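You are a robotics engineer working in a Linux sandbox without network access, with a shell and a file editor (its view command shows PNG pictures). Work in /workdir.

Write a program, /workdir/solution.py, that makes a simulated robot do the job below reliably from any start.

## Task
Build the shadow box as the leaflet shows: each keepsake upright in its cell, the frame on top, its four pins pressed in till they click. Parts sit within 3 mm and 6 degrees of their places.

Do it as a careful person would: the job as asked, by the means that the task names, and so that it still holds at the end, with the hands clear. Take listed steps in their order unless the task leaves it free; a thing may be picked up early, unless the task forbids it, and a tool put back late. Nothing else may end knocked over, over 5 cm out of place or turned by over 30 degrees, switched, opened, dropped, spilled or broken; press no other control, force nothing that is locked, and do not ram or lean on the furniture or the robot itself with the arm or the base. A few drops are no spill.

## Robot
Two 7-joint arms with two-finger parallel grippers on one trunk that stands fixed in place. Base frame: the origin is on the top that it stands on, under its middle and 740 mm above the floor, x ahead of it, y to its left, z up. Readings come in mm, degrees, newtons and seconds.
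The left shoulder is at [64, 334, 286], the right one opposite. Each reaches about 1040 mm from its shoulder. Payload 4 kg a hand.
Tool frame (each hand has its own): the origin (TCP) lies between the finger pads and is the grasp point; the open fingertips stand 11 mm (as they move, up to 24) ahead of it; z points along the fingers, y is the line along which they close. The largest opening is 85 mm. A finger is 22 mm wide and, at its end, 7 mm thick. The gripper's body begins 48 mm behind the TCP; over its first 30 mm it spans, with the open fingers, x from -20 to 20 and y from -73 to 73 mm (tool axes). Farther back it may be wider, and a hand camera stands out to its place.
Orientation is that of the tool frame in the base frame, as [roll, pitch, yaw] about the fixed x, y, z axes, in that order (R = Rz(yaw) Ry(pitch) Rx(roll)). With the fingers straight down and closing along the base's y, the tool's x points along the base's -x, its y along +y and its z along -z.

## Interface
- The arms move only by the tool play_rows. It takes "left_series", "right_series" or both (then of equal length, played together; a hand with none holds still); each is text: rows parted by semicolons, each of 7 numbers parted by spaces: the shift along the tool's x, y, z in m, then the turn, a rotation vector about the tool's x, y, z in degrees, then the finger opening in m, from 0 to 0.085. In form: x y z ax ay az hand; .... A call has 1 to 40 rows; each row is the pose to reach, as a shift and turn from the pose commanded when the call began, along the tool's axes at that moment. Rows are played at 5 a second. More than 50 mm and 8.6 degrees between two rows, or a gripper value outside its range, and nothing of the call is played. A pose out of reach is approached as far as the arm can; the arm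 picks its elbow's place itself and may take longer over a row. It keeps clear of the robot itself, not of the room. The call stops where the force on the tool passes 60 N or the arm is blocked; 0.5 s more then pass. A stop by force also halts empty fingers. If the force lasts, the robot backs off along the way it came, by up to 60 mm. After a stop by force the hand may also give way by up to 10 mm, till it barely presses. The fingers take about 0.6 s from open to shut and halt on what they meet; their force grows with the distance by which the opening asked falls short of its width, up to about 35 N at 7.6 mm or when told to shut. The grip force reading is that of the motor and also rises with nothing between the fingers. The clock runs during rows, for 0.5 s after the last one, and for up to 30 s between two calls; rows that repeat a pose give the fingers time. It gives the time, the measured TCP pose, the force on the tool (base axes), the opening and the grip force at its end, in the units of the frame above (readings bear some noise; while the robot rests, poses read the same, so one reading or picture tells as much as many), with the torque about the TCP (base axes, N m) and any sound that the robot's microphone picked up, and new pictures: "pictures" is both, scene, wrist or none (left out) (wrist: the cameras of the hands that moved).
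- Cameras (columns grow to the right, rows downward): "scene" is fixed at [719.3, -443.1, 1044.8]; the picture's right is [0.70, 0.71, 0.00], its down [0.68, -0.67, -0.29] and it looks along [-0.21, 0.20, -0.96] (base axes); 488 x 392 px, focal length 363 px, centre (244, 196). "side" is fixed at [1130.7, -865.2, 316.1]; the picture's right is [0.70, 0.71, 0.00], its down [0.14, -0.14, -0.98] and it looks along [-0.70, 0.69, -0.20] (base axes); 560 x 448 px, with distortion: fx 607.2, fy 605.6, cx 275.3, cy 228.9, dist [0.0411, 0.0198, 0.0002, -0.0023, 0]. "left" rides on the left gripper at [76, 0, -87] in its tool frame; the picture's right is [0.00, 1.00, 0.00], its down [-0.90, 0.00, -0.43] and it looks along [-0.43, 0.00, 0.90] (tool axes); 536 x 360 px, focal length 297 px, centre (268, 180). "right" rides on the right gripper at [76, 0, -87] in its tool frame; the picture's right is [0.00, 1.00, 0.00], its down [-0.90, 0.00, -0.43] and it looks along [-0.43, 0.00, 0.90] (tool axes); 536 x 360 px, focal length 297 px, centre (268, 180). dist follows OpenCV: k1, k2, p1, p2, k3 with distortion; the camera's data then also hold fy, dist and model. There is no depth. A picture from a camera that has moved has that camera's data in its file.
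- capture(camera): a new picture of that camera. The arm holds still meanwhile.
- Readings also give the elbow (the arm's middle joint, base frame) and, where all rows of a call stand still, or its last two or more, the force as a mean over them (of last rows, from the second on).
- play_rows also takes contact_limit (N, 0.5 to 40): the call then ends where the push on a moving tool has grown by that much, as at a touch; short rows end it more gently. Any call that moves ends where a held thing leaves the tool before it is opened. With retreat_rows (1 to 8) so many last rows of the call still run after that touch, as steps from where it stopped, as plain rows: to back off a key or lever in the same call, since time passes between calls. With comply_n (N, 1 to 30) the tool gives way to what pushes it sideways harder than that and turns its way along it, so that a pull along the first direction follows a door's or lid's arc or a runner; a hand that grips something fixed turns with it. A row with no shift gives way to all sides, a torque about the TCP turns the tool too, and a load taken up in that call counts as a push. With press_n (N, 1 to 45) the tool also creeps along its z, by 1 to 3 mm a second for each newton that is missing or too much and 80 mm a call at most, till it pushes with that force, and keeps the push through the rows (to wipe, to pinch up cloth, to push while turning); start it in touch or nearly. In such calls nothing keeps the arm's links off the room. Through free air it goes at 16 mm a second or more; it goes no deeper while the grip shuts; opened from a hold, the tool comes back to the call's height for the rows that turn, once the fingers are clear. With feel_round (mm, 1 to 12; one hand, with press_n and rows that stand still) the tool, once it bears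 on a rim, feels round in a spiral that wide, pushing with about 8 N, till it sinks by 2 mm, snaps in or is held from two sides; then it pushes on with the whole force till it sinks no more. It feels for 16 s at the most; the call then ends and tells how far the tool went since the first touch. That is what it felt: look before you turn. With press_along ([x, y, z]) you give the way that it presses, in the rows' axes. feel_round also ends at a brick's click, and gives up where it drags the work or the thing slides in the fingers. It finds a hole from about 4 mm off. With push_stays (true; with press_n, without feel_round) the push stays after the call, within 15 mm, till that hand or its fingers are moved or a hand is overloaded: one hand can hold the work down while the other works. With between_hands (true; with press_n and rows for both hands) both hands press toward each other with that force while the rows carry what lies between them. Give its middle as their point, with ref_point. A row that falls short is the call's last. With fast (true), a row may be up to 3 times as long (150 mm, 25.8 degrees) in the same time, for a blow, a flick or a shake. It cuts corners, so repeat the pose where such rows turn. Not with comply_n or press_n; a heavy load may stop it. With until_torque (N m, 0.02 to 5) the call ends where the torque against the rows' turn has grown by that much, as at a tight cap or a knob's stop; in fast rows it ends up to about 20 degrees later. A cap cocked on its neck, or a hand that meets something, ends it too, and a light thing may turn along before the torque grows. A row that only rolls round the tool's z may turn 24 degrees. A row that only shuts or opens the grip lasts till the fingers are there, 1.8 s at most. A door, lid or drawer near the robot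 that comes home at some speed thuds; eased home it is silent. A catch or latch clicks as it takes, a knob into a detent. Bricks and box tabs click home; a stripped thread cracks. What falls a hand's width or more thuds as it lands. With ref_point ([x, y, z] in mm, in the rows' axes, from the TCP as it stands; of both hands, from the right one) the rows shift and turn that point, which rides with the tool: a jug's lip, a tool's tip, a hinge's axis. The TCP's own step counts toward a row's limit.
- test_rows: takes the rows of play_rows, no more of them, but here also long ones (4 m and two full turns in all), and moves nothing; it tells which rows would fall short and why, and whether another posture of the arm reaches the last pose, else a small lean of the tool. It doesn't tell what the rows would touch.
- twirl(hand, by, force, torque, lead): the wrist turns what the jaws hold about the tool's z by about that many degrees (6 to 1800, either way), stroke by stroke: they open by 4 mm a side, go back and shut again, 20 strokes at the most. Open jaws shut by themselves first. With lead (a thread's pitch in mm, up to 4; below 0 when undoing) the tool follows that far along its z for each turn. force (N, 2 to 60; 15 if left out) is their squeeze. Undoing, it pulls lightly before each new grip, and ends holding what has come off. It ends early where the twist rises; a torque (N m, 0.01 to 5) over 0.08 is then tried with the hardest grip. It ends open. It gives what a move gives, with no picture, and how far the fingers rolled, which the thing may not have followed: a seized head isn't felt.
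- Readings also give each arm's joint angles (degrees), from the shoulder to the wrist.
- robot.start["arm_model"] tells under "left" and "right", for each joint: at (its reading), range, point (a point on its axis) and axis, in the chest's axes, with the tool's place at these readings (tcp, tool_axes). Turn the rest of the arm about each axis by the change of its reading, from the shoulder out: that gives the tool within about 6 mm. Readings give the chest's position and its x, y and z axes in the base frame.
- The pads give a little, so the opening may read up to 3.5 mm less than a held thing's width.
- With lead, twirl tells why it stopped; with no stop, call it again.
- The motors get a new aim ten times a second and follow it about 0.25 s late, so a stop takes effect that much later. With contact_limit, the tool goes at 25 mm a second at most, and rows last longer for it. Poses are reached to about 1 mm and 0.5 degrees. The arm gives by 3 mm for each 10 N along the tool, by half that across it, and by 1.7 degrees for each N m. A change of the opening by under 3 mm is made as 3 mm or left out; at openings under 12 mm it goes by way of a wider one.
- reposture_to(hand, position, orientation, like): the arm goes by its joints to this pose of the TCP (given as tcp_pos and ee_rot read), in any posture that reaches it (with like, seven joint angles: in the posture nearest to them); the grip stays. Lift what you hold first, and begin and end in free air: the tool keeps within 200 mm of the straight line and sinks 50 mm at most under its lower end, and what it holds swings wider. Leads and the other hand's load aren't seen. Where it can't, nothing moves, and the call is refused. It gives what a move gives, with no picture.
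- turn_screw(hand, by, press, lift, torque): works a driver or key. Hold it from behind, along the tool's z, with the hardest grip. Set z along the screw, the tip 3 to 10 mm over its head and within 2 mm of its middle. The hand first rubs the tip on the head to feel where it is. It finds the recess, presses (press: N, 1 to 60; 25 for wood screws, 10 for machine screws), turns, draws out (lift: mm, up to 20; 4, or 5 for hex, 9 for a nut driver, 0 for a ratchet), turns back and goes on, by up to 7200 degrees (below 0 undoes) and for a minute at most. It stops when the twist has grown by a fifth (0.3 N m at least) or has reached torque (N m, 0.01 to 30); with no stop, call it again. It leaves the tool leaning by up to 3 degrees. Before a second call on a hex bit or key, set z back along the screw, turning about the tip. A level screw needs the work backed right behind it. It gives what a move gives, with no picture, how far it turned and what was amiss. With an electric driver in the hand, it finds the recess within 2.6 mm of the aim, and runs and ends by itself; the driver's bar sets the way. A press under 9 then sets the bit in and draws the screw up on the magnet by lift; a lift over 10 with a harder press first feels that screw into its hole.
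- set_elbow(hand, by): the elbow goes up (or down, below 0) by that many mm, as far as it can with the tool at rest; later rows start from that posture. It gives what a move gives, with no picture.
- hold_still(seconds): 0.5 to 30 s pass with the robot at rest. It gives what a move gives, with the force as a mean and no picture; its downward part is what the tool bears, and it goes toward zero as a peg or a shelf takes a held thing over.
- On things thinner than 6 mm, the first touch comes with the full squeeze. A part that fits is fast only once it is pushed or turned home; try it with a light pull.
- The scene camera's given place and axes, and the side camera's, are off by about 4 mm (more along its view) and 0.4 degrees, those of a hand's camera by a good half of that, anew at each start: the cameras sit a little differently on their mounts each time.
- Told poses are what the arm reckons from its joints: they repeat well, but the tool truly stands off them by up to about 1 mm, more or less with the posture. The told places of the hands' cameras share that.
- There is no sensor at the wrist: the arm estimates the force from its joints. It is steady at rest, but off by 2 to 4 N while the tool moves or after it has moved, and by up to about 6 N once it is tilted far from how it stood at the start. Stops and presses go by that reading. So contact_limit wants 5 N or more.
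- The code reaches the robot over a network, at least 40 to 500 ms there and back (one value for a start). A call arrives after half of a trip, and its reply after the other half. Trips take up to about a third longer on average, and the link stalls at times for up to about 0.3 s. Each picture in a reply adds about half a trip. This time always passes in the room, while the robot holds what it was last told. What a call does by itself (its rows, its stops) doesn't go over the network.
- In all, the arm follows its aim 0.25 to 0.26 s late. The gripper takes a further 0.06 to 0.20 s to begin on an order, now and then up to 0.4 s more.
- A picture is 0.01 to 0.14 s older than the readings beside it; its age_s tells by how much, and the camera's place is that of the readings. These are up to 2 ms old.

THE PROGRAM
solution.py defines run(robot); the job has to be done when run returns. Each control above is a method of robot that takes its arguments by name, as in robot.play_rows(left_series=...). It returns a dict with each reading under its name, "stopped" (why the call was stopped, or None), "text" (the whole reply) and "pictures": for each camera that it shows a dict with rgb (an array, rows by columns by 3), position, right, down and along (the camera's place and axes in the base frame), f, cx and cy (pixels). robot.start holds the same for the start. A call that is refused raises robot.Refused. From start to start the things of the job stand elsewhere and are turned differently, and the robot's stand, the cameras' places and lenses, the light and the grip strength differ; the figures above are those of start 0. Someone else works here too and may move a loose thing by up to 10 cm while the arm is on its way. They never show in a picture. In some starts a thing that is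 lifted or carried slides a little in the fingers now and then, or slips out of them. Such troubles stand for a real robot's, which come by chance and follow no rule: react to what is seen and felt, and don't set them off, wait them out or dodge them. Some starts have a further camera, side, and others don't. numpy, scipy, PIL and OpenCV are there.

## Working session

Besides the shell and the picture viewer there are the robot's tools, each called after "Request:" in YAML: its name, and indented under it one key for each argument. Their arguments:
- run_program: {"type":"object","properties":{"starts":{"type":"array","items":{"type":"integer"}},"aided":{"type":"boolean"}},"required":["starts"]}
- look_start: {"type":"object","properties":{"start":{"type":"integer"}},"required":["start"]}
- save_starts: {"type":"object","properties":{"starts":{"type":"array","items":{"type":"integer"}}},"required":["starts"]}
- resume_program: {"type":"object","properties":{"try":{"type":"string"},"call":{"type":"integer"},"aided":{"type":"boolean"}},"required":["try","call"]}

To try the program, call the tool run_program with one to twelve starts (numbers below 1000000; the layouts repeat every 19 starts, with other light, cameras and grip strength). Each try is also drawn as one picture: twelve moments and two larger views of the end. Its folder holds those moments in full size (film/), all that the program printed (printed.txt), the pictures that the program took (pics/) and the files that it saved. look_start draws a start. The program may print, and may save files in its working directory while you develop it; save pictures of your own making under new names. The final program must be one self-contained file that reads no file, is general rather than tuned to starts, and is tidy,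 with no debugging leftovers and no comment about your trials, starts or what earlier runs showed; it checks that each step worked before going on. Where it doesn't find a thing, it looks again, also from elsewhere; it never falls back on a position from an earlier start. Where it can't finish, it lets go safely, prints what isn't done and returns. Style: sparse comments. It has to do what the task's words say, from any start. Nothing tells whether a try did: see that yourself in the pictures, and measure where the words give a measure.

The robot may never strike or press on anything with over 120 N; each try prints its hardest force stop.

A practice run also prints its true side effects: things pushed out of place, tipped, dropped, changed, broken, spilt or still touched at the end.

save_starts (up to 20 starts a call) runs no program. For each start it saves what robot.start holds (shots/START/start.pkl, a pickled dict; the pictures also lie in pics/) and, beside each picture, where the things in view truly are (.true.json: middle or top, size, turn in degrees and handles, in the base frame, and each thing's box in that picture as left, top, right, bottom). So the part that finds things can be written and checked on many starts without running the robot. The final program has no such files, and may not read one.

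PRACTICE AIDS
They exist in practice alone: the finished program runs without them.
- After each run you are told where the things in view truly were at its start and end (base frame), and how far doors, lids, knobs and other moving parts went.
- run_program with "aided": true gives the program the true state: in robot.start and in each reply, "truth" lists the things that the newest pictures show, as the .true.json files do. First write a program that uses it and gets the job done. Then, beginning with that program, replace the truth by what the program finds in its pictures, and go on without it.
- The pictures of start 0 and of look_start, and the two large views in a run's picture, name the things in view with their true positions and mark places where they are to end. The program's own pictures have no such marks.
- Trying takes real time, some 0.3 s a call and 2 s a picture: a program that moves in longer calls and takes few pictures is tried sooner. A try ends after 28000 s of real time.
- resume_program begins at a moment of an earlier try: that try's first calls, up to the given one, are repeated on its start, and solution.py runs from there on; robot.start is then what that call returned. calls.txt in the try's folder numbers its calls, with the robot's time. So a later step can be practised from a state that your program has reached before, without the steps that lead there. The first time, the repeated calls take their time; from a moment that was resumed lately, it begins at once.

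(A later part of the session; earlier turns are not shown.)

```bash
cd /workdir && cat src/e_bench.py
```

```text
# ---------------------------------------------------------------- the bench

PARKED = {"left": shift(330, 300, 380) @ pointing(180), "right": shift(230, -680, 350) @ pointing(110)}
READY = {"left": shift(330, -80, 330) @ pointing(120), "right": shift(330, -180, 330) @ pointing(180, 20)}
STATIONS = [("right", READY["right"], 85), ("right", READY["right"], 0),
            ("right", shift(560, -180, 330) @ pointing(180, 20), 85),
            ("right", shift(750, -180, 330) @ pointing(180, 20), 85),
            ("left", shift(260, -60, 310) @ pointing(90, 20), 85),
            ("left", shift(260, 100, 330) @ pointing(90, 20), 85)]
CARRY = 92.
Box = namedtuple("Box", "top x y")


def around(T, by):
    return T[0, 3] - by, T[0, 3] + by, T[1, 3] - by, T[1, 3] + by


def covers(box, point):
    return (np.abs(apply(inv(box.top), point)[:2]) < (box.x, box.y)).all()


class Bench:
    """The two arms, what they have seen, and where the case stands."""

    def __init__(self, robot):
        self.robot = robot
        self.left, self.right = Arm(robot, "left"), Arm(robot, "right")
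        self.working = self.right
        self.posts = np.array([self.left.chain.points[0, :2], self.right.chain.points[0, :2], (0, 0)])
        self.views, self.calibrated = {}, []
        self.case = self.board = self.source = None
        self.top, self.height = CASE, RIM
        self.pinned, self.loose = [], []

    def use(self, arm):
        """Only one arm is over the bench at a time, and it works with its elbow up."""
        if arm is not self.working:
            self.working.travel(READY[self.working.side], CARRY + 60)
            self.working.travel(PARKED[self.working.side])
            self.working = arm
            arm.travel(READY[arm.side])
        if abs(arm.q[2]) > 60:
            log('  reposture', arm.side, arm.q)
            arm.travel(READY[arm.side], CARRY + 60, exactly=False)
            arm.reposture(READY[arm.side])

    # ---- room to move

    def boxes(self):
        """The board, its bar, the case and the frame's rails: the middle of the top, half length and half width."""
        rails = [Box(at_height(self.case, self.height) @ shift(x, y), width / 2, height / 2)
                 for x, y, width, height in (FRAME.rails if self.top is FRAME else ())]
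        return [Box(self.board, 125, 142), Box(self.board @ shift(0, 122.5, BAR_TOP - BOARD_TOP), 100, 12),
                Box(self.case, 99, 87)] + rails

    def level(self, point):
        return max([0] + [box.top[2, 3] for box in self.boxes() if covers(box, point)])

    def clash(self, T, opening, others=()):
        """How deep the open fingers would reach into what stands about."""
        corners = apply(T, finger_corners(opening))
        depth = 0.
        for top, x, y in chain(self.boxes(), others):
            p = apply(inv(top), corners)
            depth = max(depth, np.min([x + 1 - np.abs(p[:, 0]), y + 1 - np.abs(p[:, 1]), -p[:, 2]], 0).max())
        return depth

    def effort(self, arm, T):
        """Strain, and nearness of the hand to the robot's posts, the bench, the leaflet and the pins that are in."""
        centres, radii = apply(T, HAND[:, :3]), HAND[:, 3]
        gaps = norm(centres[:, None, :2] - self.posts, axis=2) - radii[:, None] - 52
        gap = (gaps + np.maximum(centres[:, 2:] - 380, 0)).min()
        low = 50 - (centres[:, 2] - radii)[2:].min()
        back = (centres[:, 1] + radii - 0.5 * centres[:, 2])[centres[:, 0] + radii > 240].max(initial=0)
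        heads = min([30] + [(norm(centres - apply(self.case, (*HOLES[k], 20)), axis=1) - radii)[3:].min() for k in self.pinned])
        if gap < 0 or low > 25:
            return np.inf
        return arm.chain.strain(T) + max(0, 30 - gap) / 10 + max(0, low) / 4 + back / 25 + (30 - heads) / 6

    def choose(self, options):
        """Of options (cost, arm, grasp, goals), the cheapest that the robot says it can reach."""
        for cost, arm, grasp, goals in sorted(options, key=lambda option: option[0])[:12]:
            if cost < np.inf:
                self.use(arm)
                if arm.reaches(goals, CARRY, grasp.width + 8):
                    log('  plan', arm.side, cost, grasp.cost, grasp.width)
                    return grasp, goals
        raise Setback("it is out of reach")

    # ---- looking

    def scan(self, order=range(len(STATIONS))):
        """Fresh views of the bench, from one place after another."""
        for k in order:
            side, station, opening = STATIONS[k]
            arm = getattr(self, side)
            self.use(arm)
            arm.travel(station, CARRY + 60, exactly=False)
            arm.grip(opening)
            self.views[k] = arm.look()
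            if k == 0 and self.board is not None:
                self.find_board([self.views[k]])
            yield self.views[k]

    def vantage(self, arm, point, distance, yaws, lean, row):
        """A pose for looking at the point, swung about it as far as the arm's reach asks."""
        x, y = unit(point[:2] - arm.chain.points[0, :2])
        best, least = None, np.inf
        for swing in (0, -8, 8, -16, 16, -24, 24, -32, 32):
            for yaw in yaws if abs(swing) / 10 < least else ():
                T = arm.camera_on(point, distance, turn(-y * swing, x * swing) @ pointing(yaw, lean), row)
                cost = self.effort(arm, T) + abs(swing) / 10 + norm(between(arm.aim, T)[3:]) / 200
                if cost < least:
                    best, least = T, cost
        if best is None:
            raise Setback("its place cannot be looked at")
        return best

    def look_at(self, point, distance, yaws=range(0, 360, 30), lean=20, row=130, opening=85):
        arm = self.working
        arm.travel(self.vantage(arm, point, distance, yaws, lean, row), CARRY, opening, exactly=False)
        return arm.look()

    def mask(self, view, point):
        """Hides the bar and the case in a view of the point, unless it lies on them."""
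        for box in self.boxes()[1:3]:
            if not covers(box, point):
                view.hide(apply(box.top, prism(rectangle(2 * box.x, 2 * box.y), 10 - box.top[2, 3], 0)), margin=1)

    def find_case(self):
        for _ in self.scan():
            if len(self.views) >= 4:
                views = list(self.views.values())
                fits = [Fit(CASE, views, guess, [9, 9, 1, .05, .05, 4])
                        for guess in search(CASE, views, BENCH, RIM, 3., range(-45, 135, 2), 5)]
                best = max(fits, key=lambda f: f.count)
                log('case', info(best.pose), best.share)
                if best.share > 0.4:
                    self.case = levelled(best.pose, RIM)
                    return
        raise Setback("it is not to be seen")

    def find_board(self, views):
        guesses = search(BOARD, views, BENCH, BOARD_TOP, 3., range(-44, 45, 2))
        best = max((Fit(BOARD, views, guess, [9, 9, .1, .05, .05, 4]) for guess in guesses), key=lambda f: f.count)
        log('board', info(best.pose), best.share, best.count)
        if best.share > 0.5 or self.board is None:
            self.board = levelled(best.pose, BOARD_TOP)

    def calibrate(self, arm):
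        self.use(arm)
        ahead = 180 + arm.chain.bearing(self.case @ DOWN)
        self.follow_case(self.look_at(self.case[:3, 3], 260, [ahead], 15, 140))
        views = [self.look_at(self.case[:3, 3], distance, [ahead + yaw], lean, 140)
                 for yaw, lean, distance in ((0, 10, 240), (80, 0, 220), (-80, 0, 220), (20, -15, 200))]
        case = levelled(calibrate(arm, CASE, views, levelled(self.case, RIM)), RIM)
        fits = [Fit(CASE, [view], case, [2, 2, 1, .05, .05, 1], (4, 2)) for view in views]
        log('calibrated', info(case), between(np.eye(4), arm.correction), [(round(float(f.share), 2), round(apart(f.pose, case), 2)) for f in fits])
        if any(fit.share < 0.6 or apart(fit.pose, case) > 1.5 for fit in fits):
            arm.correction = np.eye(4)
            raise Setback("the views of the case do not agree")
        self.case, arm.gain = case, arm.gain * CASE.balance(views, case)

    def see_case(self, view):
        """Follows the case in this view, wherever it has been pushed. False if too little of it shows."""
        for k in self.pinned:
            view.hide(apply(self.case, prism(disc(8, *HOLES[k]), 10, 36)))
        fit = Fit(self.top, [view], levelled(self.case, self.height), [3, 3, 0.7, .05, .05, 2])
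        if fit.share < 0.8:
            yaws = yaw_of(self.case) + np.arange(-44, 45, 2)
            guesses = search(self.top, [view], around(self.case, 240), self.height, 2., yaws, 3)
            for guess in guesses:
                other = Fit(self.top, [view], guess, [5, 5, 0.7, .05, .05, 3])
                fit = other if other.count > 1.15 * fit.count else fit
        log('  case moved', between(self.case, raised(fit.pose, RIM - self.height))[[0, 1, 2, 5]], fit.share, fit.count, fit.doubt[[0, 1, 5]])
        if fit.share < 0.7 or fit.count < 25 or fit.doubt[:2].max() > 0.5:
            return False
        self.case = raised(fit.pose, RIM - self.height)
        return True

    def follow_case(self, view):
        """As see_case, but rises for a wider view if need be. True if the case stands where it stood."""
        before, arm = self.case, self.working
        if self.see_case(view):
            return norm(between(before, self.case)) < 4
        for distance, swing in ((250, 0), (330, 0), (400, 0), (330, 50), (330, -50)):
            yaw = yaw_of(view.tool @ DOWN) + swing
            if self.see_case(self.look_at(self.case[:3, 3], distance, [yaw, yaw - 60, yaw + 60], 10, 110, None)):
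                return False
        raise Setback("the case is not to be seen")

    # ---- handling

    def take(self, goal, width, play):
        """Down round a thing of this width, with so much play between the fingers, and up with it."""
        arm = self.working
        arm.move(raised(goal, 22), width + play, stride=6)
        if not arm.move(goal, stride=5, contact_limit=10):
            st(arm, 'in the way')
            if arm.at[2, 3] > goal[2, 3] + 4:
                raise Setback("something is in the way of the fingers")
            arm.move(raised(arm.at, 0.5))
        found = arm.grip(width - 9)
        st(arm, 'gripped')
        if not -min(4.5, width / 2) < found - width < 2:
            raise Setback("it was not gripped")
        self.source, gripped = arm.aim, arm.at
        if not arm.move(raised(arm.aim, 16), stride=4):
            raise Setback(arm.reply["stopped"] or "it did not come up")
        return gripped

    def hover(self, place, held=np.eye(4), part=None, check=None):
        """Brings a held part to a place in the case's axes, sees both at once, and tells its pose in the hand."""
        arm = self.working
        for _ in range(5):
            goal = self.case @ place @ inv(held)
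            arm.travel(goal, CARRY if apart(goal, arm.aim) > 70 else 0)
            view = arm.look()
            if part:
                fit = part.in_hand(view, held)
                log('  in hand', between(view.tool @ held, fit.pose), fit.share, fit.count, arm.width)
                if fit.share < 0.5:
                    raise Setback("it does not sit in the fingers as it should")
                held = inv(view.tool) @ fit.pose
                for body in part.bodies:
                    view.hide(apply(fit.pose, body))
            if (check and check(view)) or self.follow_case(view):
                return held
        raise Setback("the case does not stay in sight")

    def release(self, opening):
        arm = self.working
        arm.grip(opening)
        self.source = None
        arm.move(at_height(arm.aim, max(arm.aim[2, 3] + 25, 80)), stride=6)

    def recover(self):
        """Puts back what is still held, clears the hand and forgets where the loose things were."""
        arm = self.working
        st(arm, 'recover')
        self.views, self.loose = {}, []
        if self.source is not None and arm.width > arm.opening + 1.5:
            if apart(arm.aim, self.source) > 5:
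                arm.travel(raised(self.source, 16), CARRY, exactly=False)
            arm.move(self.source, stride=2, contact_limit=6)
        self.release(max(arm.width + 5, arm.opening))

    def rest(self):
        self.working.travel(READY[self.working.side], CARRY + 60, exactly=False)
```

```bash
cd /workdir && sed -n 1,400p src/f_job.py
```

```text
# ---------------------------------------------------------------- the job

class Job(Bench):

    def __init__(self, robot):
        super().__init__(robot)
        self.rack = None
        self.pressed, self.false = 0, []

    def steps(self):
        return [("finding the case", self.begin),
                ("setting up the left camera", partial(self.calibrate, self.left)),
                ("setting up the right camera", partial(self.calibrate, self.right)),
                ("finding the kit", self.survey),
                *(("a long divider", partial(self.fit_divider, LONG, shift(0, y))) for y in (GROOVE_Y, -GROOVE_Y)),
                *(("a short divider", partial(self.fit_divider, SHORT, shift(x) @ turn(z=90))) for x in (GROOVE_X, -GROOVE_X)),
                *(("the " + tile.name, partial(self.fit_tile, tile, cell)) for tile, cell in zip(TILES, CELLS)),
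                ("the frame", self.fit_frame),
                *(("a pin", self.fit_pin) for _ in HOLES)]

    def begin(self):
        self.left.move(at_height(self.left.aim, 380))
        self.left.reposture(PARKED["left"])
        self.right.reposture(READY["right"])
        self.working = self.right
        self.find_case()

    def survey(self):
        list(self.scan([k for k in range(4) if k not in self.views]))
        self.find_board([self.views[0], self.views[1]])
        strips = search(Divider(140, 18), [self.views[2], self.views[3]], BENCH, RACK_TOP, 2., range(-90, 90, 3), 4)
        self.rack = np.median([T[:3, 3] for T in strips], 0) - [0, 0, 10]
        log('rack', self.rack)

    # ---- dividers

    def find_divider(self, length):
        for yaw, distance in ((270, 220), (90, 220), (270, 320), (90, 320)):
            view = self.look_at(self.rack, distance, [yaw], -3, 150)
            self.mask(view, self.rack)
            found = standing_dividers(view, around(shift(*self.rack), distance / 2))
            log('dividers', [(n, info(T)) for n, T in found])
            for n, T in found:
                if n == length:
                    return T
        raise Setback("it is not to be seen")

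    def fit_divider(self, length, slot):
        arm, part = self.right, Divider(length)
        self.use(arm)
        standing = self.find_divider(length)
        grasp = shift(length / 2 - 75, 0, -11) @ pointing(180, 20) @ shift(z=-fingertip(3))
        standing = min((standing @ turn(z=a) for a in (0, 180)), key=lambda T: self.effort(arm, T @ grasp))
        arm.travel(raised(standing @ grasp, 30), CARRY, 18)
        fit = Fit(Divider(length, 18), [arm.look()], standing, [1, 2, .1, .1, .1, 1])
        log('  seen', between(standing, fit.pose), fit.share, fit.count)
        if fit.share < 0.5:
            raise Setback("it is no longer where it was")
        self.take(fit.pose @ grasp, 3, 15)
        arm.move(raised(arm.aim, 14), stride=6)
        slot = min((slot @ turn(z=a) for a in (0, 180)), key=lambda S: self.effort(arm, self.case @ S @ grasp))
        held = inv(grasp)
        for attempt in range(6):
            held = self.square_up(held, pose(slot[:3, 3] * 3.16, slot[:3, :3]))
            held = self.hover(slot @ shift(-5, 7, 32), held, part)
            if self.lower_divider(self.case @ slot, held, (-1) ** attempt):
                return self.release(16)
            arm.move(at_height(arm.aim, CARRY), stride=4)
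        raise Setback("it does not go into its grooves")

    def square_up(self, held, wall):
        """Presses the divider flat on a wall of the case, as it may have slid or turned in the fingers."""
        arm = self.working
        self.hover(wall @ shift(z=26 + 18), held)
        if arm.move(self.case @ wall @ shift(z=26 - 12) @ inv(held), stride=3, contact_limit=12):
            raise Setback("it does not come down on the case")
        st(arm, 'on wall %.1f' % ((arm.at @ held)[2, 3] - RIM - 26))
        pressed = raised(arm.aim, -4)
        arm.play([pressed @ shift(z=18) @ turn(y=a) @ shift(z=-18) for a in (0, 2.4, 2.4, -2, -2, 1.5, 1.5, -1, -1, .5, 0, 0)])
        st(arm, 'rocked %.1f' % ((arm.at @ held)[2, 3] - RIM - 26))
        arm.play([raised(arm.at, -0.7)] * 2)
        st(arm, 'eased %.1f' % ((arm.at @ held)[2, 3] - RIM - 26))
        held = inv(arm.at) @ levelled(arm.at @ held, RIM + 26)
        arm.move(raised(arm.aim, 7), stride=4)
        return held

    def lower_divider(self, slot, held, side):
        """Rolled, one bottom edge finds both grooves and draws the loose case into line."""
        arm = self.working

        def tool(across, height, roll):
            return slot @ shift(0, side * across, height) @ turn(-side * roll) @ shift(0, -side * 1.5, 26) @ inv(held)

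        arm.move(tool(-0.3, 2, 14))
        arm.through([tool(0.3, -1.5, 14), tool(3, -2.2, 14), tool(3, -2.6, 7), tool(2.6, -3.6, 0)], 0.8, 1.5)
        st(arm, 'entered')
        if arm.at[2, 3] - arm.aim[2, 3] > 1.8:
            return False
        arm.through([tool(1.9, -6, 0)], 0.8, 1.5)
        arm.move(tool(1.9, -31.5, 0), stride=2, contact_limit=8)
        st(arm, 'down %.1f' % ((arm.at @ held)[2, 3] - WALL))
        return (arm.at @ held)[2, 3] < WALL + 1.5

    # ---- tiles

    def locate(self, tile):
        known = [self.views[k] for k in (0, 1, 2) if k in self.views]
        for views, levels in chain([(known, [9])] if known else [], (([view], [9, 36]) for view in self.scan())):
            fit = max((tile.spot(view, BENCH, levels, 2., [5, 5, 1, 1, 1, 8]) for view in views), key=lambda f: f.score)
            log('  located', info(fit.pose), fit.score)
            if fit.score > 0.25:
                return fit.pose
        raise Setback("it is not to be seen")

    def entry(self, cell, toward, height, tilt):
        """The tile over its cell, dipped and shifted toward the cell's outer corner; in the case's axes."""
        x, y = np.where(cell[:2, 3] < 0, -1, 1)
        return at_height(cell, WALL - RIM + 2.5 + height) @ shift(x * toward, y * toward) @ turn(-y * tilt, x * tilt)

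    def plan_tile(self, tile, T, cell):
        """The grasp, by either arm, that takes the tile and sets it in its cell with the least effort."""
        options = []
        for arm, grasp in product((self.right, self.left), tile.grasps):
            goals = [P @ grasp.pose for P in (T, self.case @ self.entry(cell, 0, 14, 7), self.case @ cell)]
            cost = grasp.cost + 0.5 * (arm is self.left) + 0.3 * (arm is not self.working) + self.effort(arm, goals[0])
            if cost < np.inf:
                cost += self.clash(goals[0], grasp.width + 8) + fall(cell, grasp.pose, grasp.width) / 10
                options.append((cost + max(self.effort(arm, goal) for goal in goals[1:]), arm, grasp, goals))
        return self.choose(options)[0]

    def take_tile(self, tile, T, cell):
        for _ in range(5):
            grasp = self.plan_tile(tile, T, cell)
            arm, over = self.working, raised(T @ grasp.pose, 35)
            arm.travel(over, CARRY if apart(over, arm.aim) > 30 else 0, 70)
            view, slack = arm.look(), [3, 3, 4, 8, 8, 6]
            self.mask(view, T[:3, 3])
            fit = tile.match([view], T, slack)
            if fit.score < 0.6:
                other = tile.spot(view, around(T, 70), [T[2, 3] - 5, T[2, 3] + 3], 1., slack)
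                fit = max(fit, other, key=lambda f: f.score)
            log('  seen', info(fit.pose), fit.score, fit.likeness, fit.share)
            if fit.score < 0.25:
                raise Setback("it is no longer where it was")
            if tile.name == "spool" and abs(between(T, fit.pose)[5]) > 90:
                fit.pose = fit.pose @ turn(z=180)
            change, T = between(T, fit.pose), fit.pose
            if norm(change[:3]) < 5 and norm(change[3:]) < 5:
                play = next((play for play in (12, 8) if self.clash(T @ grasp.pose, grasp.width + play) == 0), 5)
                self.take(T @ grasp.pose, grasp.width, play)
                return grasp
        raise Setback("its place cannot be made out")

    def set_tile(self, tile, cell, grasp):
        arm, held = self.working, inv(grasp.pose)
        for _ in range(5):
            held = self.hover(self.entry(cell, -2, 17, 7), held, tile)
            stops = [self.case @ self.entry(cell, *stop) @ inv(held)
                     for stop in ((-2, 11, 7), (-2, 3, 7), (0.8, 2.5, 7), (0.8, -5, 0), (0, -7, 0))]
            arm.move(stops[0], stride=3)
            entered = arm.through(stops[1:], 1.5, 2, contact_limit=6)
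            st(arm, 'entered')
            if entered:
                drop = max(fall(cell, inv(held), grasp.width), 0.5)
                arm.move(raised(self.case @ cell, min(drop, 16.5)) @ inv(held), stride=3, contact_limit=6)
                st(arm, 'down %.0f' % drop)
                return self.release(grasp.width + 4)
            arm.move(raised(arm.aim, 14), stride=3)
        raise Setback("it does not go into its cell")

    def seated(self, tile, cell):
        view = self.look_at((self.case @ cell)[:3, 3], 170)
        self.see_case(view)
        fit = Fit(tile, [view], self.case @ cell, [1, 1, .3, .3, .3, 1.5], (3, 2))
        log('  seated', between(self.case @ cell, fit.pose)[[0, 1, 5]], fit.share, tile.likeness([view], fit.pose), tile.likeness([view], fit.pose @ turn(z=180)))
        return tile.likeness([view], fit.pose) > 0.45

    def fit_tile(self, tile, cell):
        T = self.locate(tile)
        if norm(between(self.case @ cell, T)) < 6 and self.seated(tile, cell):
            return
        self.set_tile(tile, cell, self.take_tile(tile, T, cell))
        if not self.seated(tile, cell):
            raise Setback("it does not lie in its cell")

    # ---- frame

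    def find_frame(self):
        for view in self.scan((3, 2, 0, 4)):
            fit = FRAME.spot(view, BENCH, (27, 49, 15))
            log('frame', info(fit.pose), fit.score)
            if fit.score > 0.4:
                self.use(self.right)
                view = self.look_at(fit.pose[:3, 3], 230, lean=15, row=140)
                fit = FRAME.match(view, fit.pose, [4, 4, 3, 2, 2, 3])
                log('frame', info(fit.pose), fit.score)
                if fit.score > 0.4:
                    return view, fit.pose
        raise Setback("it is not to be seen")

    def take_frame(self):
        """Takes the frame by one rail; tells the grasp and the frame's seat in the case's axes."""
        view, T = self.find_frame()
        arm, options = self.right, []
        for grasp, a in product(FRAME.grasps, (0, 180)):
            goals = [T @ grasp.pose, self.case @ flat(0, 0, 12, a) @ grasp.pose]
            cost = grasp.cost + sum(self.effort(arm, goal) for goal in goals) + self.clash(goals[0], 27)
            options.append((cost + norm(between(*goals)[3:]) / 90, arm, grasp, goals))
        grasp, goals = self.choose(options)
        arm.travel(raised(goals[0], 25), CARRY, 85)
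        close = arm.look()
        if Fit(FRAME, [close], T, [1, 1, .5, .2, .2, .5]).share < 0.5:
            raise Setback("it is no longer where it was")
        self.take(Fit(FRAME, [close, view], T, [2, 2, 1, .5, .5, 2]).pose @ grasp.pose, grasp.width, 11)
        return grasp, inv(self.case) @ goals[1] @ inv(grasp.pose)

    def fit_frame(self):
        """Tilted a little, one corner of the lip finds its corner of the case first."""
        grasp, seat = self.take_frame()
        arm = self.working
        rail, ahead = np.round(grasp.pose[:2, 3] / 90), np.round(grasp.pose[:2, 0])
        held = self.hover(seat @ shift(*(35 * ahead - 24 * rail), 20), inv(grasp.pose), FRAME)
        x, y = rail + ahead
        corner = shift(86 * x, 74 * y, -15)
        stops = [self.case @ seat @ shift(x * toward, y * toward, height) @ corner @ turn(-y * tilt, x * tilt) @ inv(held @ corner)
                 for toward, height, tilt in ((-2.5, 14, 1.5), (-2.5, 6, 1.5), (-2.5, 1.2, 1.5), (1.5, 1.2, 1.5), (0.5, 0.5, 0), (0, -0.5, 0))]
        arm.through(stops[:2], 6, 2)
        arm.through(stops[2:], 0.8, 0.4)
        st(arm, 'down')
        self.release(grasp.width + 11)
        view = self.look_at(self.case[:3, 3], 230, lean=15, row=140)
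        fit = FRAME.match(view, self.case @ shift(z=12), [3, 3, 2, 1.5, 1.5, 2])
        heights = apply(fit.pose, lifted(HOLES, 0))[:, 2]
        log('  frame on', between(self.case, fit.pose), fit.score, heights)
        if fit.score < 0.4 or heights.max() > RIM + 13.5 or apart(fit.pose, self.case) > 8:
            raise Setback("it does not sit in the case")
        self.top, self.height, self.case = FRAME, heights.mean(), levelled(fit.pose, RIM)

    # ---- pins

    def pin_views(self):
        """The glass comes last, as brass keepsakes show through it."""
        for view in self.scan((0, 1, 4, 5, 2, 3)):
            view.hide(apply(self.case, prism(rectangle(200, 176), -RIM, 25)))
            yield view
        self.use(self.right)
        view = self.look_at(self.case[:3, 3], 200, lean=15, row=140)
        self.see_case(view)
        yield view

    def find_pin(self):
        """A loose pin as seen from close by, and that view."""
        views = self.pin_views()
        while True:
            while not self.loose:
                view = next(views, None)
                if view is None:
                    self.false = []
                    raise Setback("no loose pin is to be seen")
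                self.loose = [fit for fit in pins_in(view, BENCH, self.level) if all(apart(fit.pose, T) > 12 for T in self.false)]
                log('pins', [(f.part.standing, *f.pose[:3, 3].round().tolist(), round(heading_of(f.pose)), round(float(f.score), 2)) for f in self.loose])
            fit = self.loose.pop(0)
            self.false.append(fit.pose)
            self.plan_pin(fit)
            close, view = self.look_at_pin(fit)
            if close:
                self.false.pop()
                return close, view

    def look_at_pin(self, fit):
        view = self.look_at(apply(fit.pose, (0, 0, 2)), 125)
        found = pins_in(view, around(fit.pose, 30), self.level)
        log('  close', [(f.part.standing, *f.pose[:3, 3].round(1).tolist(), round(heading_of(f.pose)), round(float(f.score), 2)) for f in found])
        return min((f for f in found if f.score > 0.55), key=lambda f: apart(f.pose, fit.pose), default=None), view

    def plan_pin(self, fit):
        """A grasp that brings the pin to a free hole, or one that lays it out for such a grasp."""
        T, standing = fit.pose, fit.part.standing
        others = [Box(levelled(other.pose, other.pose[2, 3] + 12), 10, 10) for other in self.loose if apart(other.pose, T) > 8]
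        holes = [(0, self.case @ flat(*HOLES[k], 22, a)) for k in range(4) if k not in self.pinned for a in range(0, 360, 20)]
        options = []
        for inserting in (True,) if standing else (True, False):
            takes, ends = [], holes if inserting else self.layouts()
            for arm, grasp in product((self.right, self.left), pin_grasps(standing, inserting)):
                if arm is self.right or standing or not inserting:
                    cost = grasp.cost + (arm is self.left) + 3 * self.clash(T @ grasp.pose, grasp.width + 4, others)
                    takes.append((cost + self.effort(arm, T @ grasp.pose), arm, grasp))
            for cost, arm, grasp in sorted(takes, key=lambda take: take[0])[:6]:
                if cost < np.inf:
                    costs = [cost + extra + self.effort(arm, P @ grasp.pose) + self.outward(P @ grasp.pose) * inserting for extra, P in ends]
                    options += [(costs[k], arm, grasp, [T @ grasp.pose, ends[k][1] @ grasp.pose]) for k in np.argsort(costs)[:2]]
        return self.choose(options)

    def outward(self, T):
        """From 0, where the hand's camera faces the case's middle, to 1."""
        facing = apply(T, (0, 0, 20)) - apply(T, (76, 0, -87))
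        return (1 - unit(facing[:2]) @ unit((self.case - T)[:2, 3])) / 2

    def layouts(self):
        """Costs and poses of a pin laid on the board for the right hand."""
        spots = [apply(self.board, (x, y, 6.5)) for x, y in product((20, 60), (-40, 0, 40))]
        spot = max(spots, key=lambda p: min([60] + [norm(p - fit.pose[:3, 3]) for fit in self.loose]) + p[0] / 10)
        grasp = pin_grasps(False, True)[0].pose
        return [(4 + self.effort(self.right, P @ grasp), P) for P in (lying(spot, a) for a in range(0, 360, 30))]

    def take_pin(self, fit, view):
        """Tells the pin's pose in the hand and where it is to go."""
        grasp, goals = self.plan_pin(fit)
        arm, pin = self.working, fit.part
        arm.travel(raised(goals[0], 30), CARRY, 60)
        close = arm.look()
        slack = [2, 2, .5, .1, .1, .1] if pin.standing else [1.5, 2, 2, 5, 3, .1]
        T = Fit(pin, [view, close] if view.arm is arm else [close], fit.pose, slack, (6, 3, 2, 2)).pose
        log('  two views', between(fit.pose, T), pin.overlap(close, brass_in(close), T))
        if pin.overlap(close, brass_in(close), T) < 0.45:
            raise Setback("it is no longer where it was")
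        resting = at_height(T, BAR_TOP) if pin.standing else lying(apply(T, (0, 0, 5.5)), heading_of(T))
        return inv(self.take(resting @ grasp.pose, grasp.width, 5)) @ T, goals[1] @ inv(grasp.pose)

    def see_hole(self, k, view):
        hole = at_height(self.case, self.height) @ shift(*HOLES[k])
        fit = Fit(HOLE, [view], hole, [2, 2, .01, .01, .01, .01], (6, 3, 2))
        log('  hole', between(hole, fit.pose)[:2], fit.share, fit.count)
        if fit.share < 0.7 or fit.count < 8 or apart(fit.pose, hole) > 3:
            return False
        self.case = shift(*(fit.pose - hole)[:2, 3]) @ self.case
        return True

    def insert_pin(self, held, end):
        arm, end = self.working, inv(self.case) @ end
        k = norm(HOLES - end[:2, 3], axis=1).argmin()
        square = turn(z=-np.degrees(np.arctan2(held[1, 0], held[1, 1])))
        held, touching = held @ square, flat(*HOLES[k], self.height - RIM + 19, yaw_of(end)) @ square
        for _ in range(4):
            held = self.hover(raised(touching, 12), held, LYING, partial(self.see_hole, k))
            goal = self.case @ touching @ inv(held)
            arm.move(raised(goal, 2), stride=3)
            arm.move(raised(goal, -13), stride=1.5, contact_limit=14)
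            st(arm, 'in %.1f' % (goal[2, 3] - arm.at[2, 3]))
            if arm.at[2, 3] < goal[2, 3] - 4:
                self.pinned.append(k)
                return self.release(22)
            arm.move(raised(goal, 8), stride=3)
        raise Setback("it does not go into its hole")

    def press_pin(self, k):
        """Shut fingers press the head down, harder step by step, till it clicks."""
        arm = self.working
        ways = [shift(*HOLES[k], self.height - RIM + 12) @ pointing(yaw) @ shift(z=-fingertip(0)) for yaw in range(0, 360, 20)]
        home = min(ways, key=lambda T: self.effort(arm, self.case @ T) + 2 * self.outward(self.case @ T)
                   + norm(between(arm.aim, self.case @ T)[3:]) / 200)
        arm.move(at_height(arm.aim, max(arm.aim[2, 3], 120)), 0)
        self.hover(raised(home, 36))
        home = self.case @ home
        arm.move(raised(home, 16), stride=6)
        for depth in range(8, 24, 3):
            arm.play(arm.line(raised(home, -depth), stride=2) + [raised(home, -depth)] * 2)
            left, clicked = arm.at[2, 3] - home[2, 3], "snap" in arm.reply["text"]
            st(arm, 'pressed %.1f' % left)
            if clicked or left < 0.5 or arm.force[2] > 48 or arm.reply["stopped"]:
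                break
        arm.move(raised(home, 30), stride=4)
        if left < -4 and not clicked:
            self.pinned.remove(k)
            raise Setback("it is not in its hole")
        if left >= 0.5 and not clicked:
            raise Setback("it does not click")

    def fit_pin(self):
        for _ in range(4):
            if len(self.pinned) > self.pressed:
                self.press_pin(self.pinned[-1])
                self.pressed += 1
                return
            fit, view = self.find_pin()
            held, end = self.take_pin(fit, view)
            if tilt_of(end) < 45:
                self.insert_pin(held, end)
            else:
                self.lay_pin(held, end)
                fit.pose = end
                self.loose.insert(0, fit)
        raise Setback("it cannot be brought to a hole")

    def lay_pin(self, held, end):
        arm = self.working
        arm.travel(raised(end @ inv(held), 12), CARRY)
        arm.move(end @ inv(held), stride=2, contact_limit=6)
        st(arm, 'laid')
        self.release(arm.width + 8)


def succeeds(robot, name, task):
    try:
        task()
        return True
    except (Setback, robot.Refused) as setback:
        print(f"{name}: {setback}")
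```

```bash
cd /workdir && sed -n 396,425p src/f_job.py; cat dev.py; cat build.py; cat lib.py; cat t8.py; cat t7.py; ls runs | tail -30
```

```text
    try:
        task()
        return True
    except (Setback, robot.Refused) as setback:
        print(f"{name}: {setback}")
        log('SETBACK', name, setback)
        return False


def work(job, steps):
    robot, failures = job.robot, 0
    while steps and failures < 5:
        log('STEP', steps[0][0], job.working.reply['time'])
        if succeeds(robot, *steps[0]):
            steps, failures = steps[1:], 0
            checkpoint(job, len(steps))
        else:
            failures += 1
            succeeds(robot, "clearing the hand", job.recover)
    succeeds(robot, "raising the hand", job.rest)
    print("Not done: " + ", ".join(name for name, _ in steps) if steps else "The shadow box is built.")


def run(robot):
    job = Job(robot)
    work(job, job.steps())


# ---- dev
import pickle, sys
np.set_printoptions(precision=2, suppress=True, linewidth=200, legacy='1.25')
def info(T): return np.round([*T[:3, 3], yaw_of(T), tilt_of(T)], 1)
def log(*a): open('log.txt', 'a').write(' '.join(f'{x:.2f}' if isinstance(x, (float, np.floating)) else str(x) for x in a) + '\n')
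_look = Arm.look
NV = [0]
def _kept(self):
    view = _look(self)
    f = sys._getframe(1)
    name = f.f_code.co_name
    if name in ('look_at', 'hover', 'scan'): name = f.f_back.f_code.co_name + '/' + name
    name = f'{NV[0]} {name}'
    log(f'    #{name}', self.side[0], 'call', getattr(self.robot, 'n', 0)); NV[0] += 1
    pickle.dump(dict(name=name, rgb=view.rgb.astype(np.uint8), told=view.told, f=view.f, side=self.side,
        mount=self.mount, corr=self.correction, width=self.width, gain=self.gain), open('views.pkl', 'ab'))
    return view
Arm.look = _kept
_read = Arm.read
def _traced(self, reply):
    _read(self, reply)
    extra = [l for l in reply['text'].split('\n') if l.split(':')[0].replace('left_', '').replace('right_', '') not in
             ('time', 'tcp_pos', 'ee_rot', 'force', 'moment', 'grip_width', 'grip_force', 'joint angles', 'elbow', 'chest position', 'chest axes', 'stops so far', 'mean force') and 'joints allow' not in l]
    open('trace.txt', 'a').write(f"{getattr(self.robot, 'n', 0)} {reply['time']} {self.side} at {self.at[:3,3]} rot {reply[self.side+'_ee_rot']} q {self.q} F {self.force} w {self.width} {extra}\n")
Arm.read = _traced
def st(a, n=''):
    r = a.reply
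    log('  ', n, 'at', a.at[:3, 3], 'err', between(a.aim, a.at).round(1), 'F', a.force, 'w', a.width, (r['stopped'] or '')[:70], [l[:90] for l in r['text'].split('\n') if 'reach' in l or 'sound' in l or 'hear' in l] or '')
class Counting:
    """dev: counts calls so that checkpoints can be resumed"""
    def __init__(self, robot, n=0): self.r, self.n = robot, n
    def __getattr__(self, k):
        v = getattr(self.r, k)
        if k in ('start', 'Refused'): return v
        def f(**kw):
            self.n += 1
            return v(**kw)
        return f
def checkpoint(job, name):
    d = dict(job.__dict__); d['left'], d['right'] = dict(job.left.__dict__), dict(job.right.__dict__); d['working'] = job.working.side
    d['views'], d['loose'] = {}, []
    d.pop('top'); d.pop('robot')
    for s in ('left', 'right'): d[s].pop('reply'); d[s].pop('chain'); d[s].pop('robot')
    pickle.dump((job.robot.n, d), open(f'cp_{name}.pkl', 'wb')); log('    cp', name, 'call', job.robot.n)
def restore(robot, run, name):
    import glob
    n, d = pickle.load(open(glob.glob(f'/workdir/runs/{run}*/cp_{name}.pkl')[0], 'rb'))
    job = Job.__new__(Job); job.__dict__.update(d); job.robot = Counting(robot, n)
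    for s in ('left', 'right'):
        a = Arm.__new__(Arm); a.__dict__.update(d[s]); a.robot = job.robot; a.chain = Chain(robot.start, s); a.reply = robot.start; setattr(job, s, a)
    job.working = getattr(job, d['working']); job.views = {}
    job.top = FRAME if job.height > RIM else CASE
    return job
def resume(robot, run, left, count=99):
    job = restore(robot, run, left)
    work(job, job.steps()[-left:][:count])
_run = run
def run(robot): _run(Counting(robot))
import sys,glob,re
src=''.join(open(p).read() for p in sorted(glob.glob('/workdir/src/*.py')))
if len(sys.argv)==1:
    src=''.join(l for l in src.splitlines(True) if not re.match(r'\s*(log|st|checkpoint)\(',l))
open('/workdir/solution.py','w').write(src+''.join(open(p).read() for p in sys.argv[1:]))
import runpy; runpy.run_path('/workdir/solution.py')
import glob,pickle,types
for _p in sorted(glob.glob('/workdir/src/*.py'))+['/workdir/dev.py']: exec(compile(open(_p).read(),_p,'exec'))
from mont import mont
def load(run):
    out=[];arms={}
    f=open(glob.glob(f'/workdir/runs/{run}*')[0]+'/views.pkl','rb')
    while True:
        try: d=pickle.load(f)
        except EOFError: break
        if d["side"]: out.append(mkview(d))
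    return out
def mkview(d):
    T=d['told']; h,w=d['rgb'].shape[:2]
    a=d['side'] and types.SimpleNamespace(side=d['side'],mount=d['mount'],correction=d['corr'],width=d['width'],gain=d.get('gain',np.ones(3,np.float32)),load=[])
    v=View(dict(rgb=d['rgb'],f=d['f'],cx=w/2,cy=h/2,position=T[:3,3],right=T[:3,0],down=T[:3,1],along=T[:3,2]),a); v.name=d['name']; v.d=d
    return v
def show(v,fits=(),s=2,mask=False,crop=None):
    im=cv2.resize(v.rgb.clip(0,255).astype(np.uint8)[...,::-1].copy(),None,fx=s,fy=s,interpolation=cv2.INTER_CUBIC).copy()
    if mask:
        m=cv2.resize(v.free,None,fx=s,fy=s,interpolation=0); cv2.drawContours(im,cv2.findContours(m,cv2.RETR_LIST,1)[0],-1,(255,0,255),1)
    for f in fits:
        for m in f.marks:
            if m.view is v and len(m.points):
                e=m.errors(f.pose)[0]
                for p,ee,ss in zip(v.project(apply(f.pose,m.points)),e,m.strength):
                    cv2.circle(im,tuple(int(x) for x in (p+.5)*s),1,(0,255,0) if abs(ee)<.8 and ss>.5 else (0,0,255),-1)
    if crop: im=im[int(crop[1]*s):int(crop[3]*s),int(crop[0]*s):int(crop[2]*s)].copy()
    cv2.putText(im,str(getattr(v,'name','')),(3,12),0,0.4,(0,255,255),1)
    return im
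import json
def truth(i):
    seen={}
    for f in glob.glob(f'/workdir/shots/{i%19}/pics/*.true.json'):
        for t in json.load(open(f))['things']: seen[t['name']]=t
    return seen
from lib import *
import sys
ims=[]
for a in sys.argv[2:]:
    r,ks=a.split(':'); vs=load(r)
    ims+=[show(vs[int(k)],s=1) for k in ks.split(',')]
mont(ims,'v/a.png',int(sys.argv[1]))
from lib import *
import sys
class Rack(Divider):
    def outline(self, eye, reach):
        return np.vstack([edges_of(rectangle(150, 7, 0, y), 0, 4) for y in (-49.5, -16.5, 16.5, 49.5)])
for s in (3,4,5,6,8,9,12,13,14,15,18,19):
    vs=load(f'034_start{s}')
    g=search(Rack(1),vs[2:4],BENCH,22,2.,range(-90,90,3),3)
    print(s,[info(T)[[0,1,3]] for T in g], truth(s)['long divider']['centre'][:2])
    if s in (4,9): mont([show(v) for v in vs[2:4]],f'v/r{s}.png',2)
021_start16
022_start0
022_start10
022_start16
022_start17
022_start2
022_start7
023_start16
024_start16
025_start16
026_start16
027_start16
028_start17
029_start17
030_start17
031_start17
032_start17
033_start17
034_start12
034_start13
034_start14
034_start15
034_start18
034_start19
034_start3
034_start4
034_start5
034_start6
034_start8
034_start9
```

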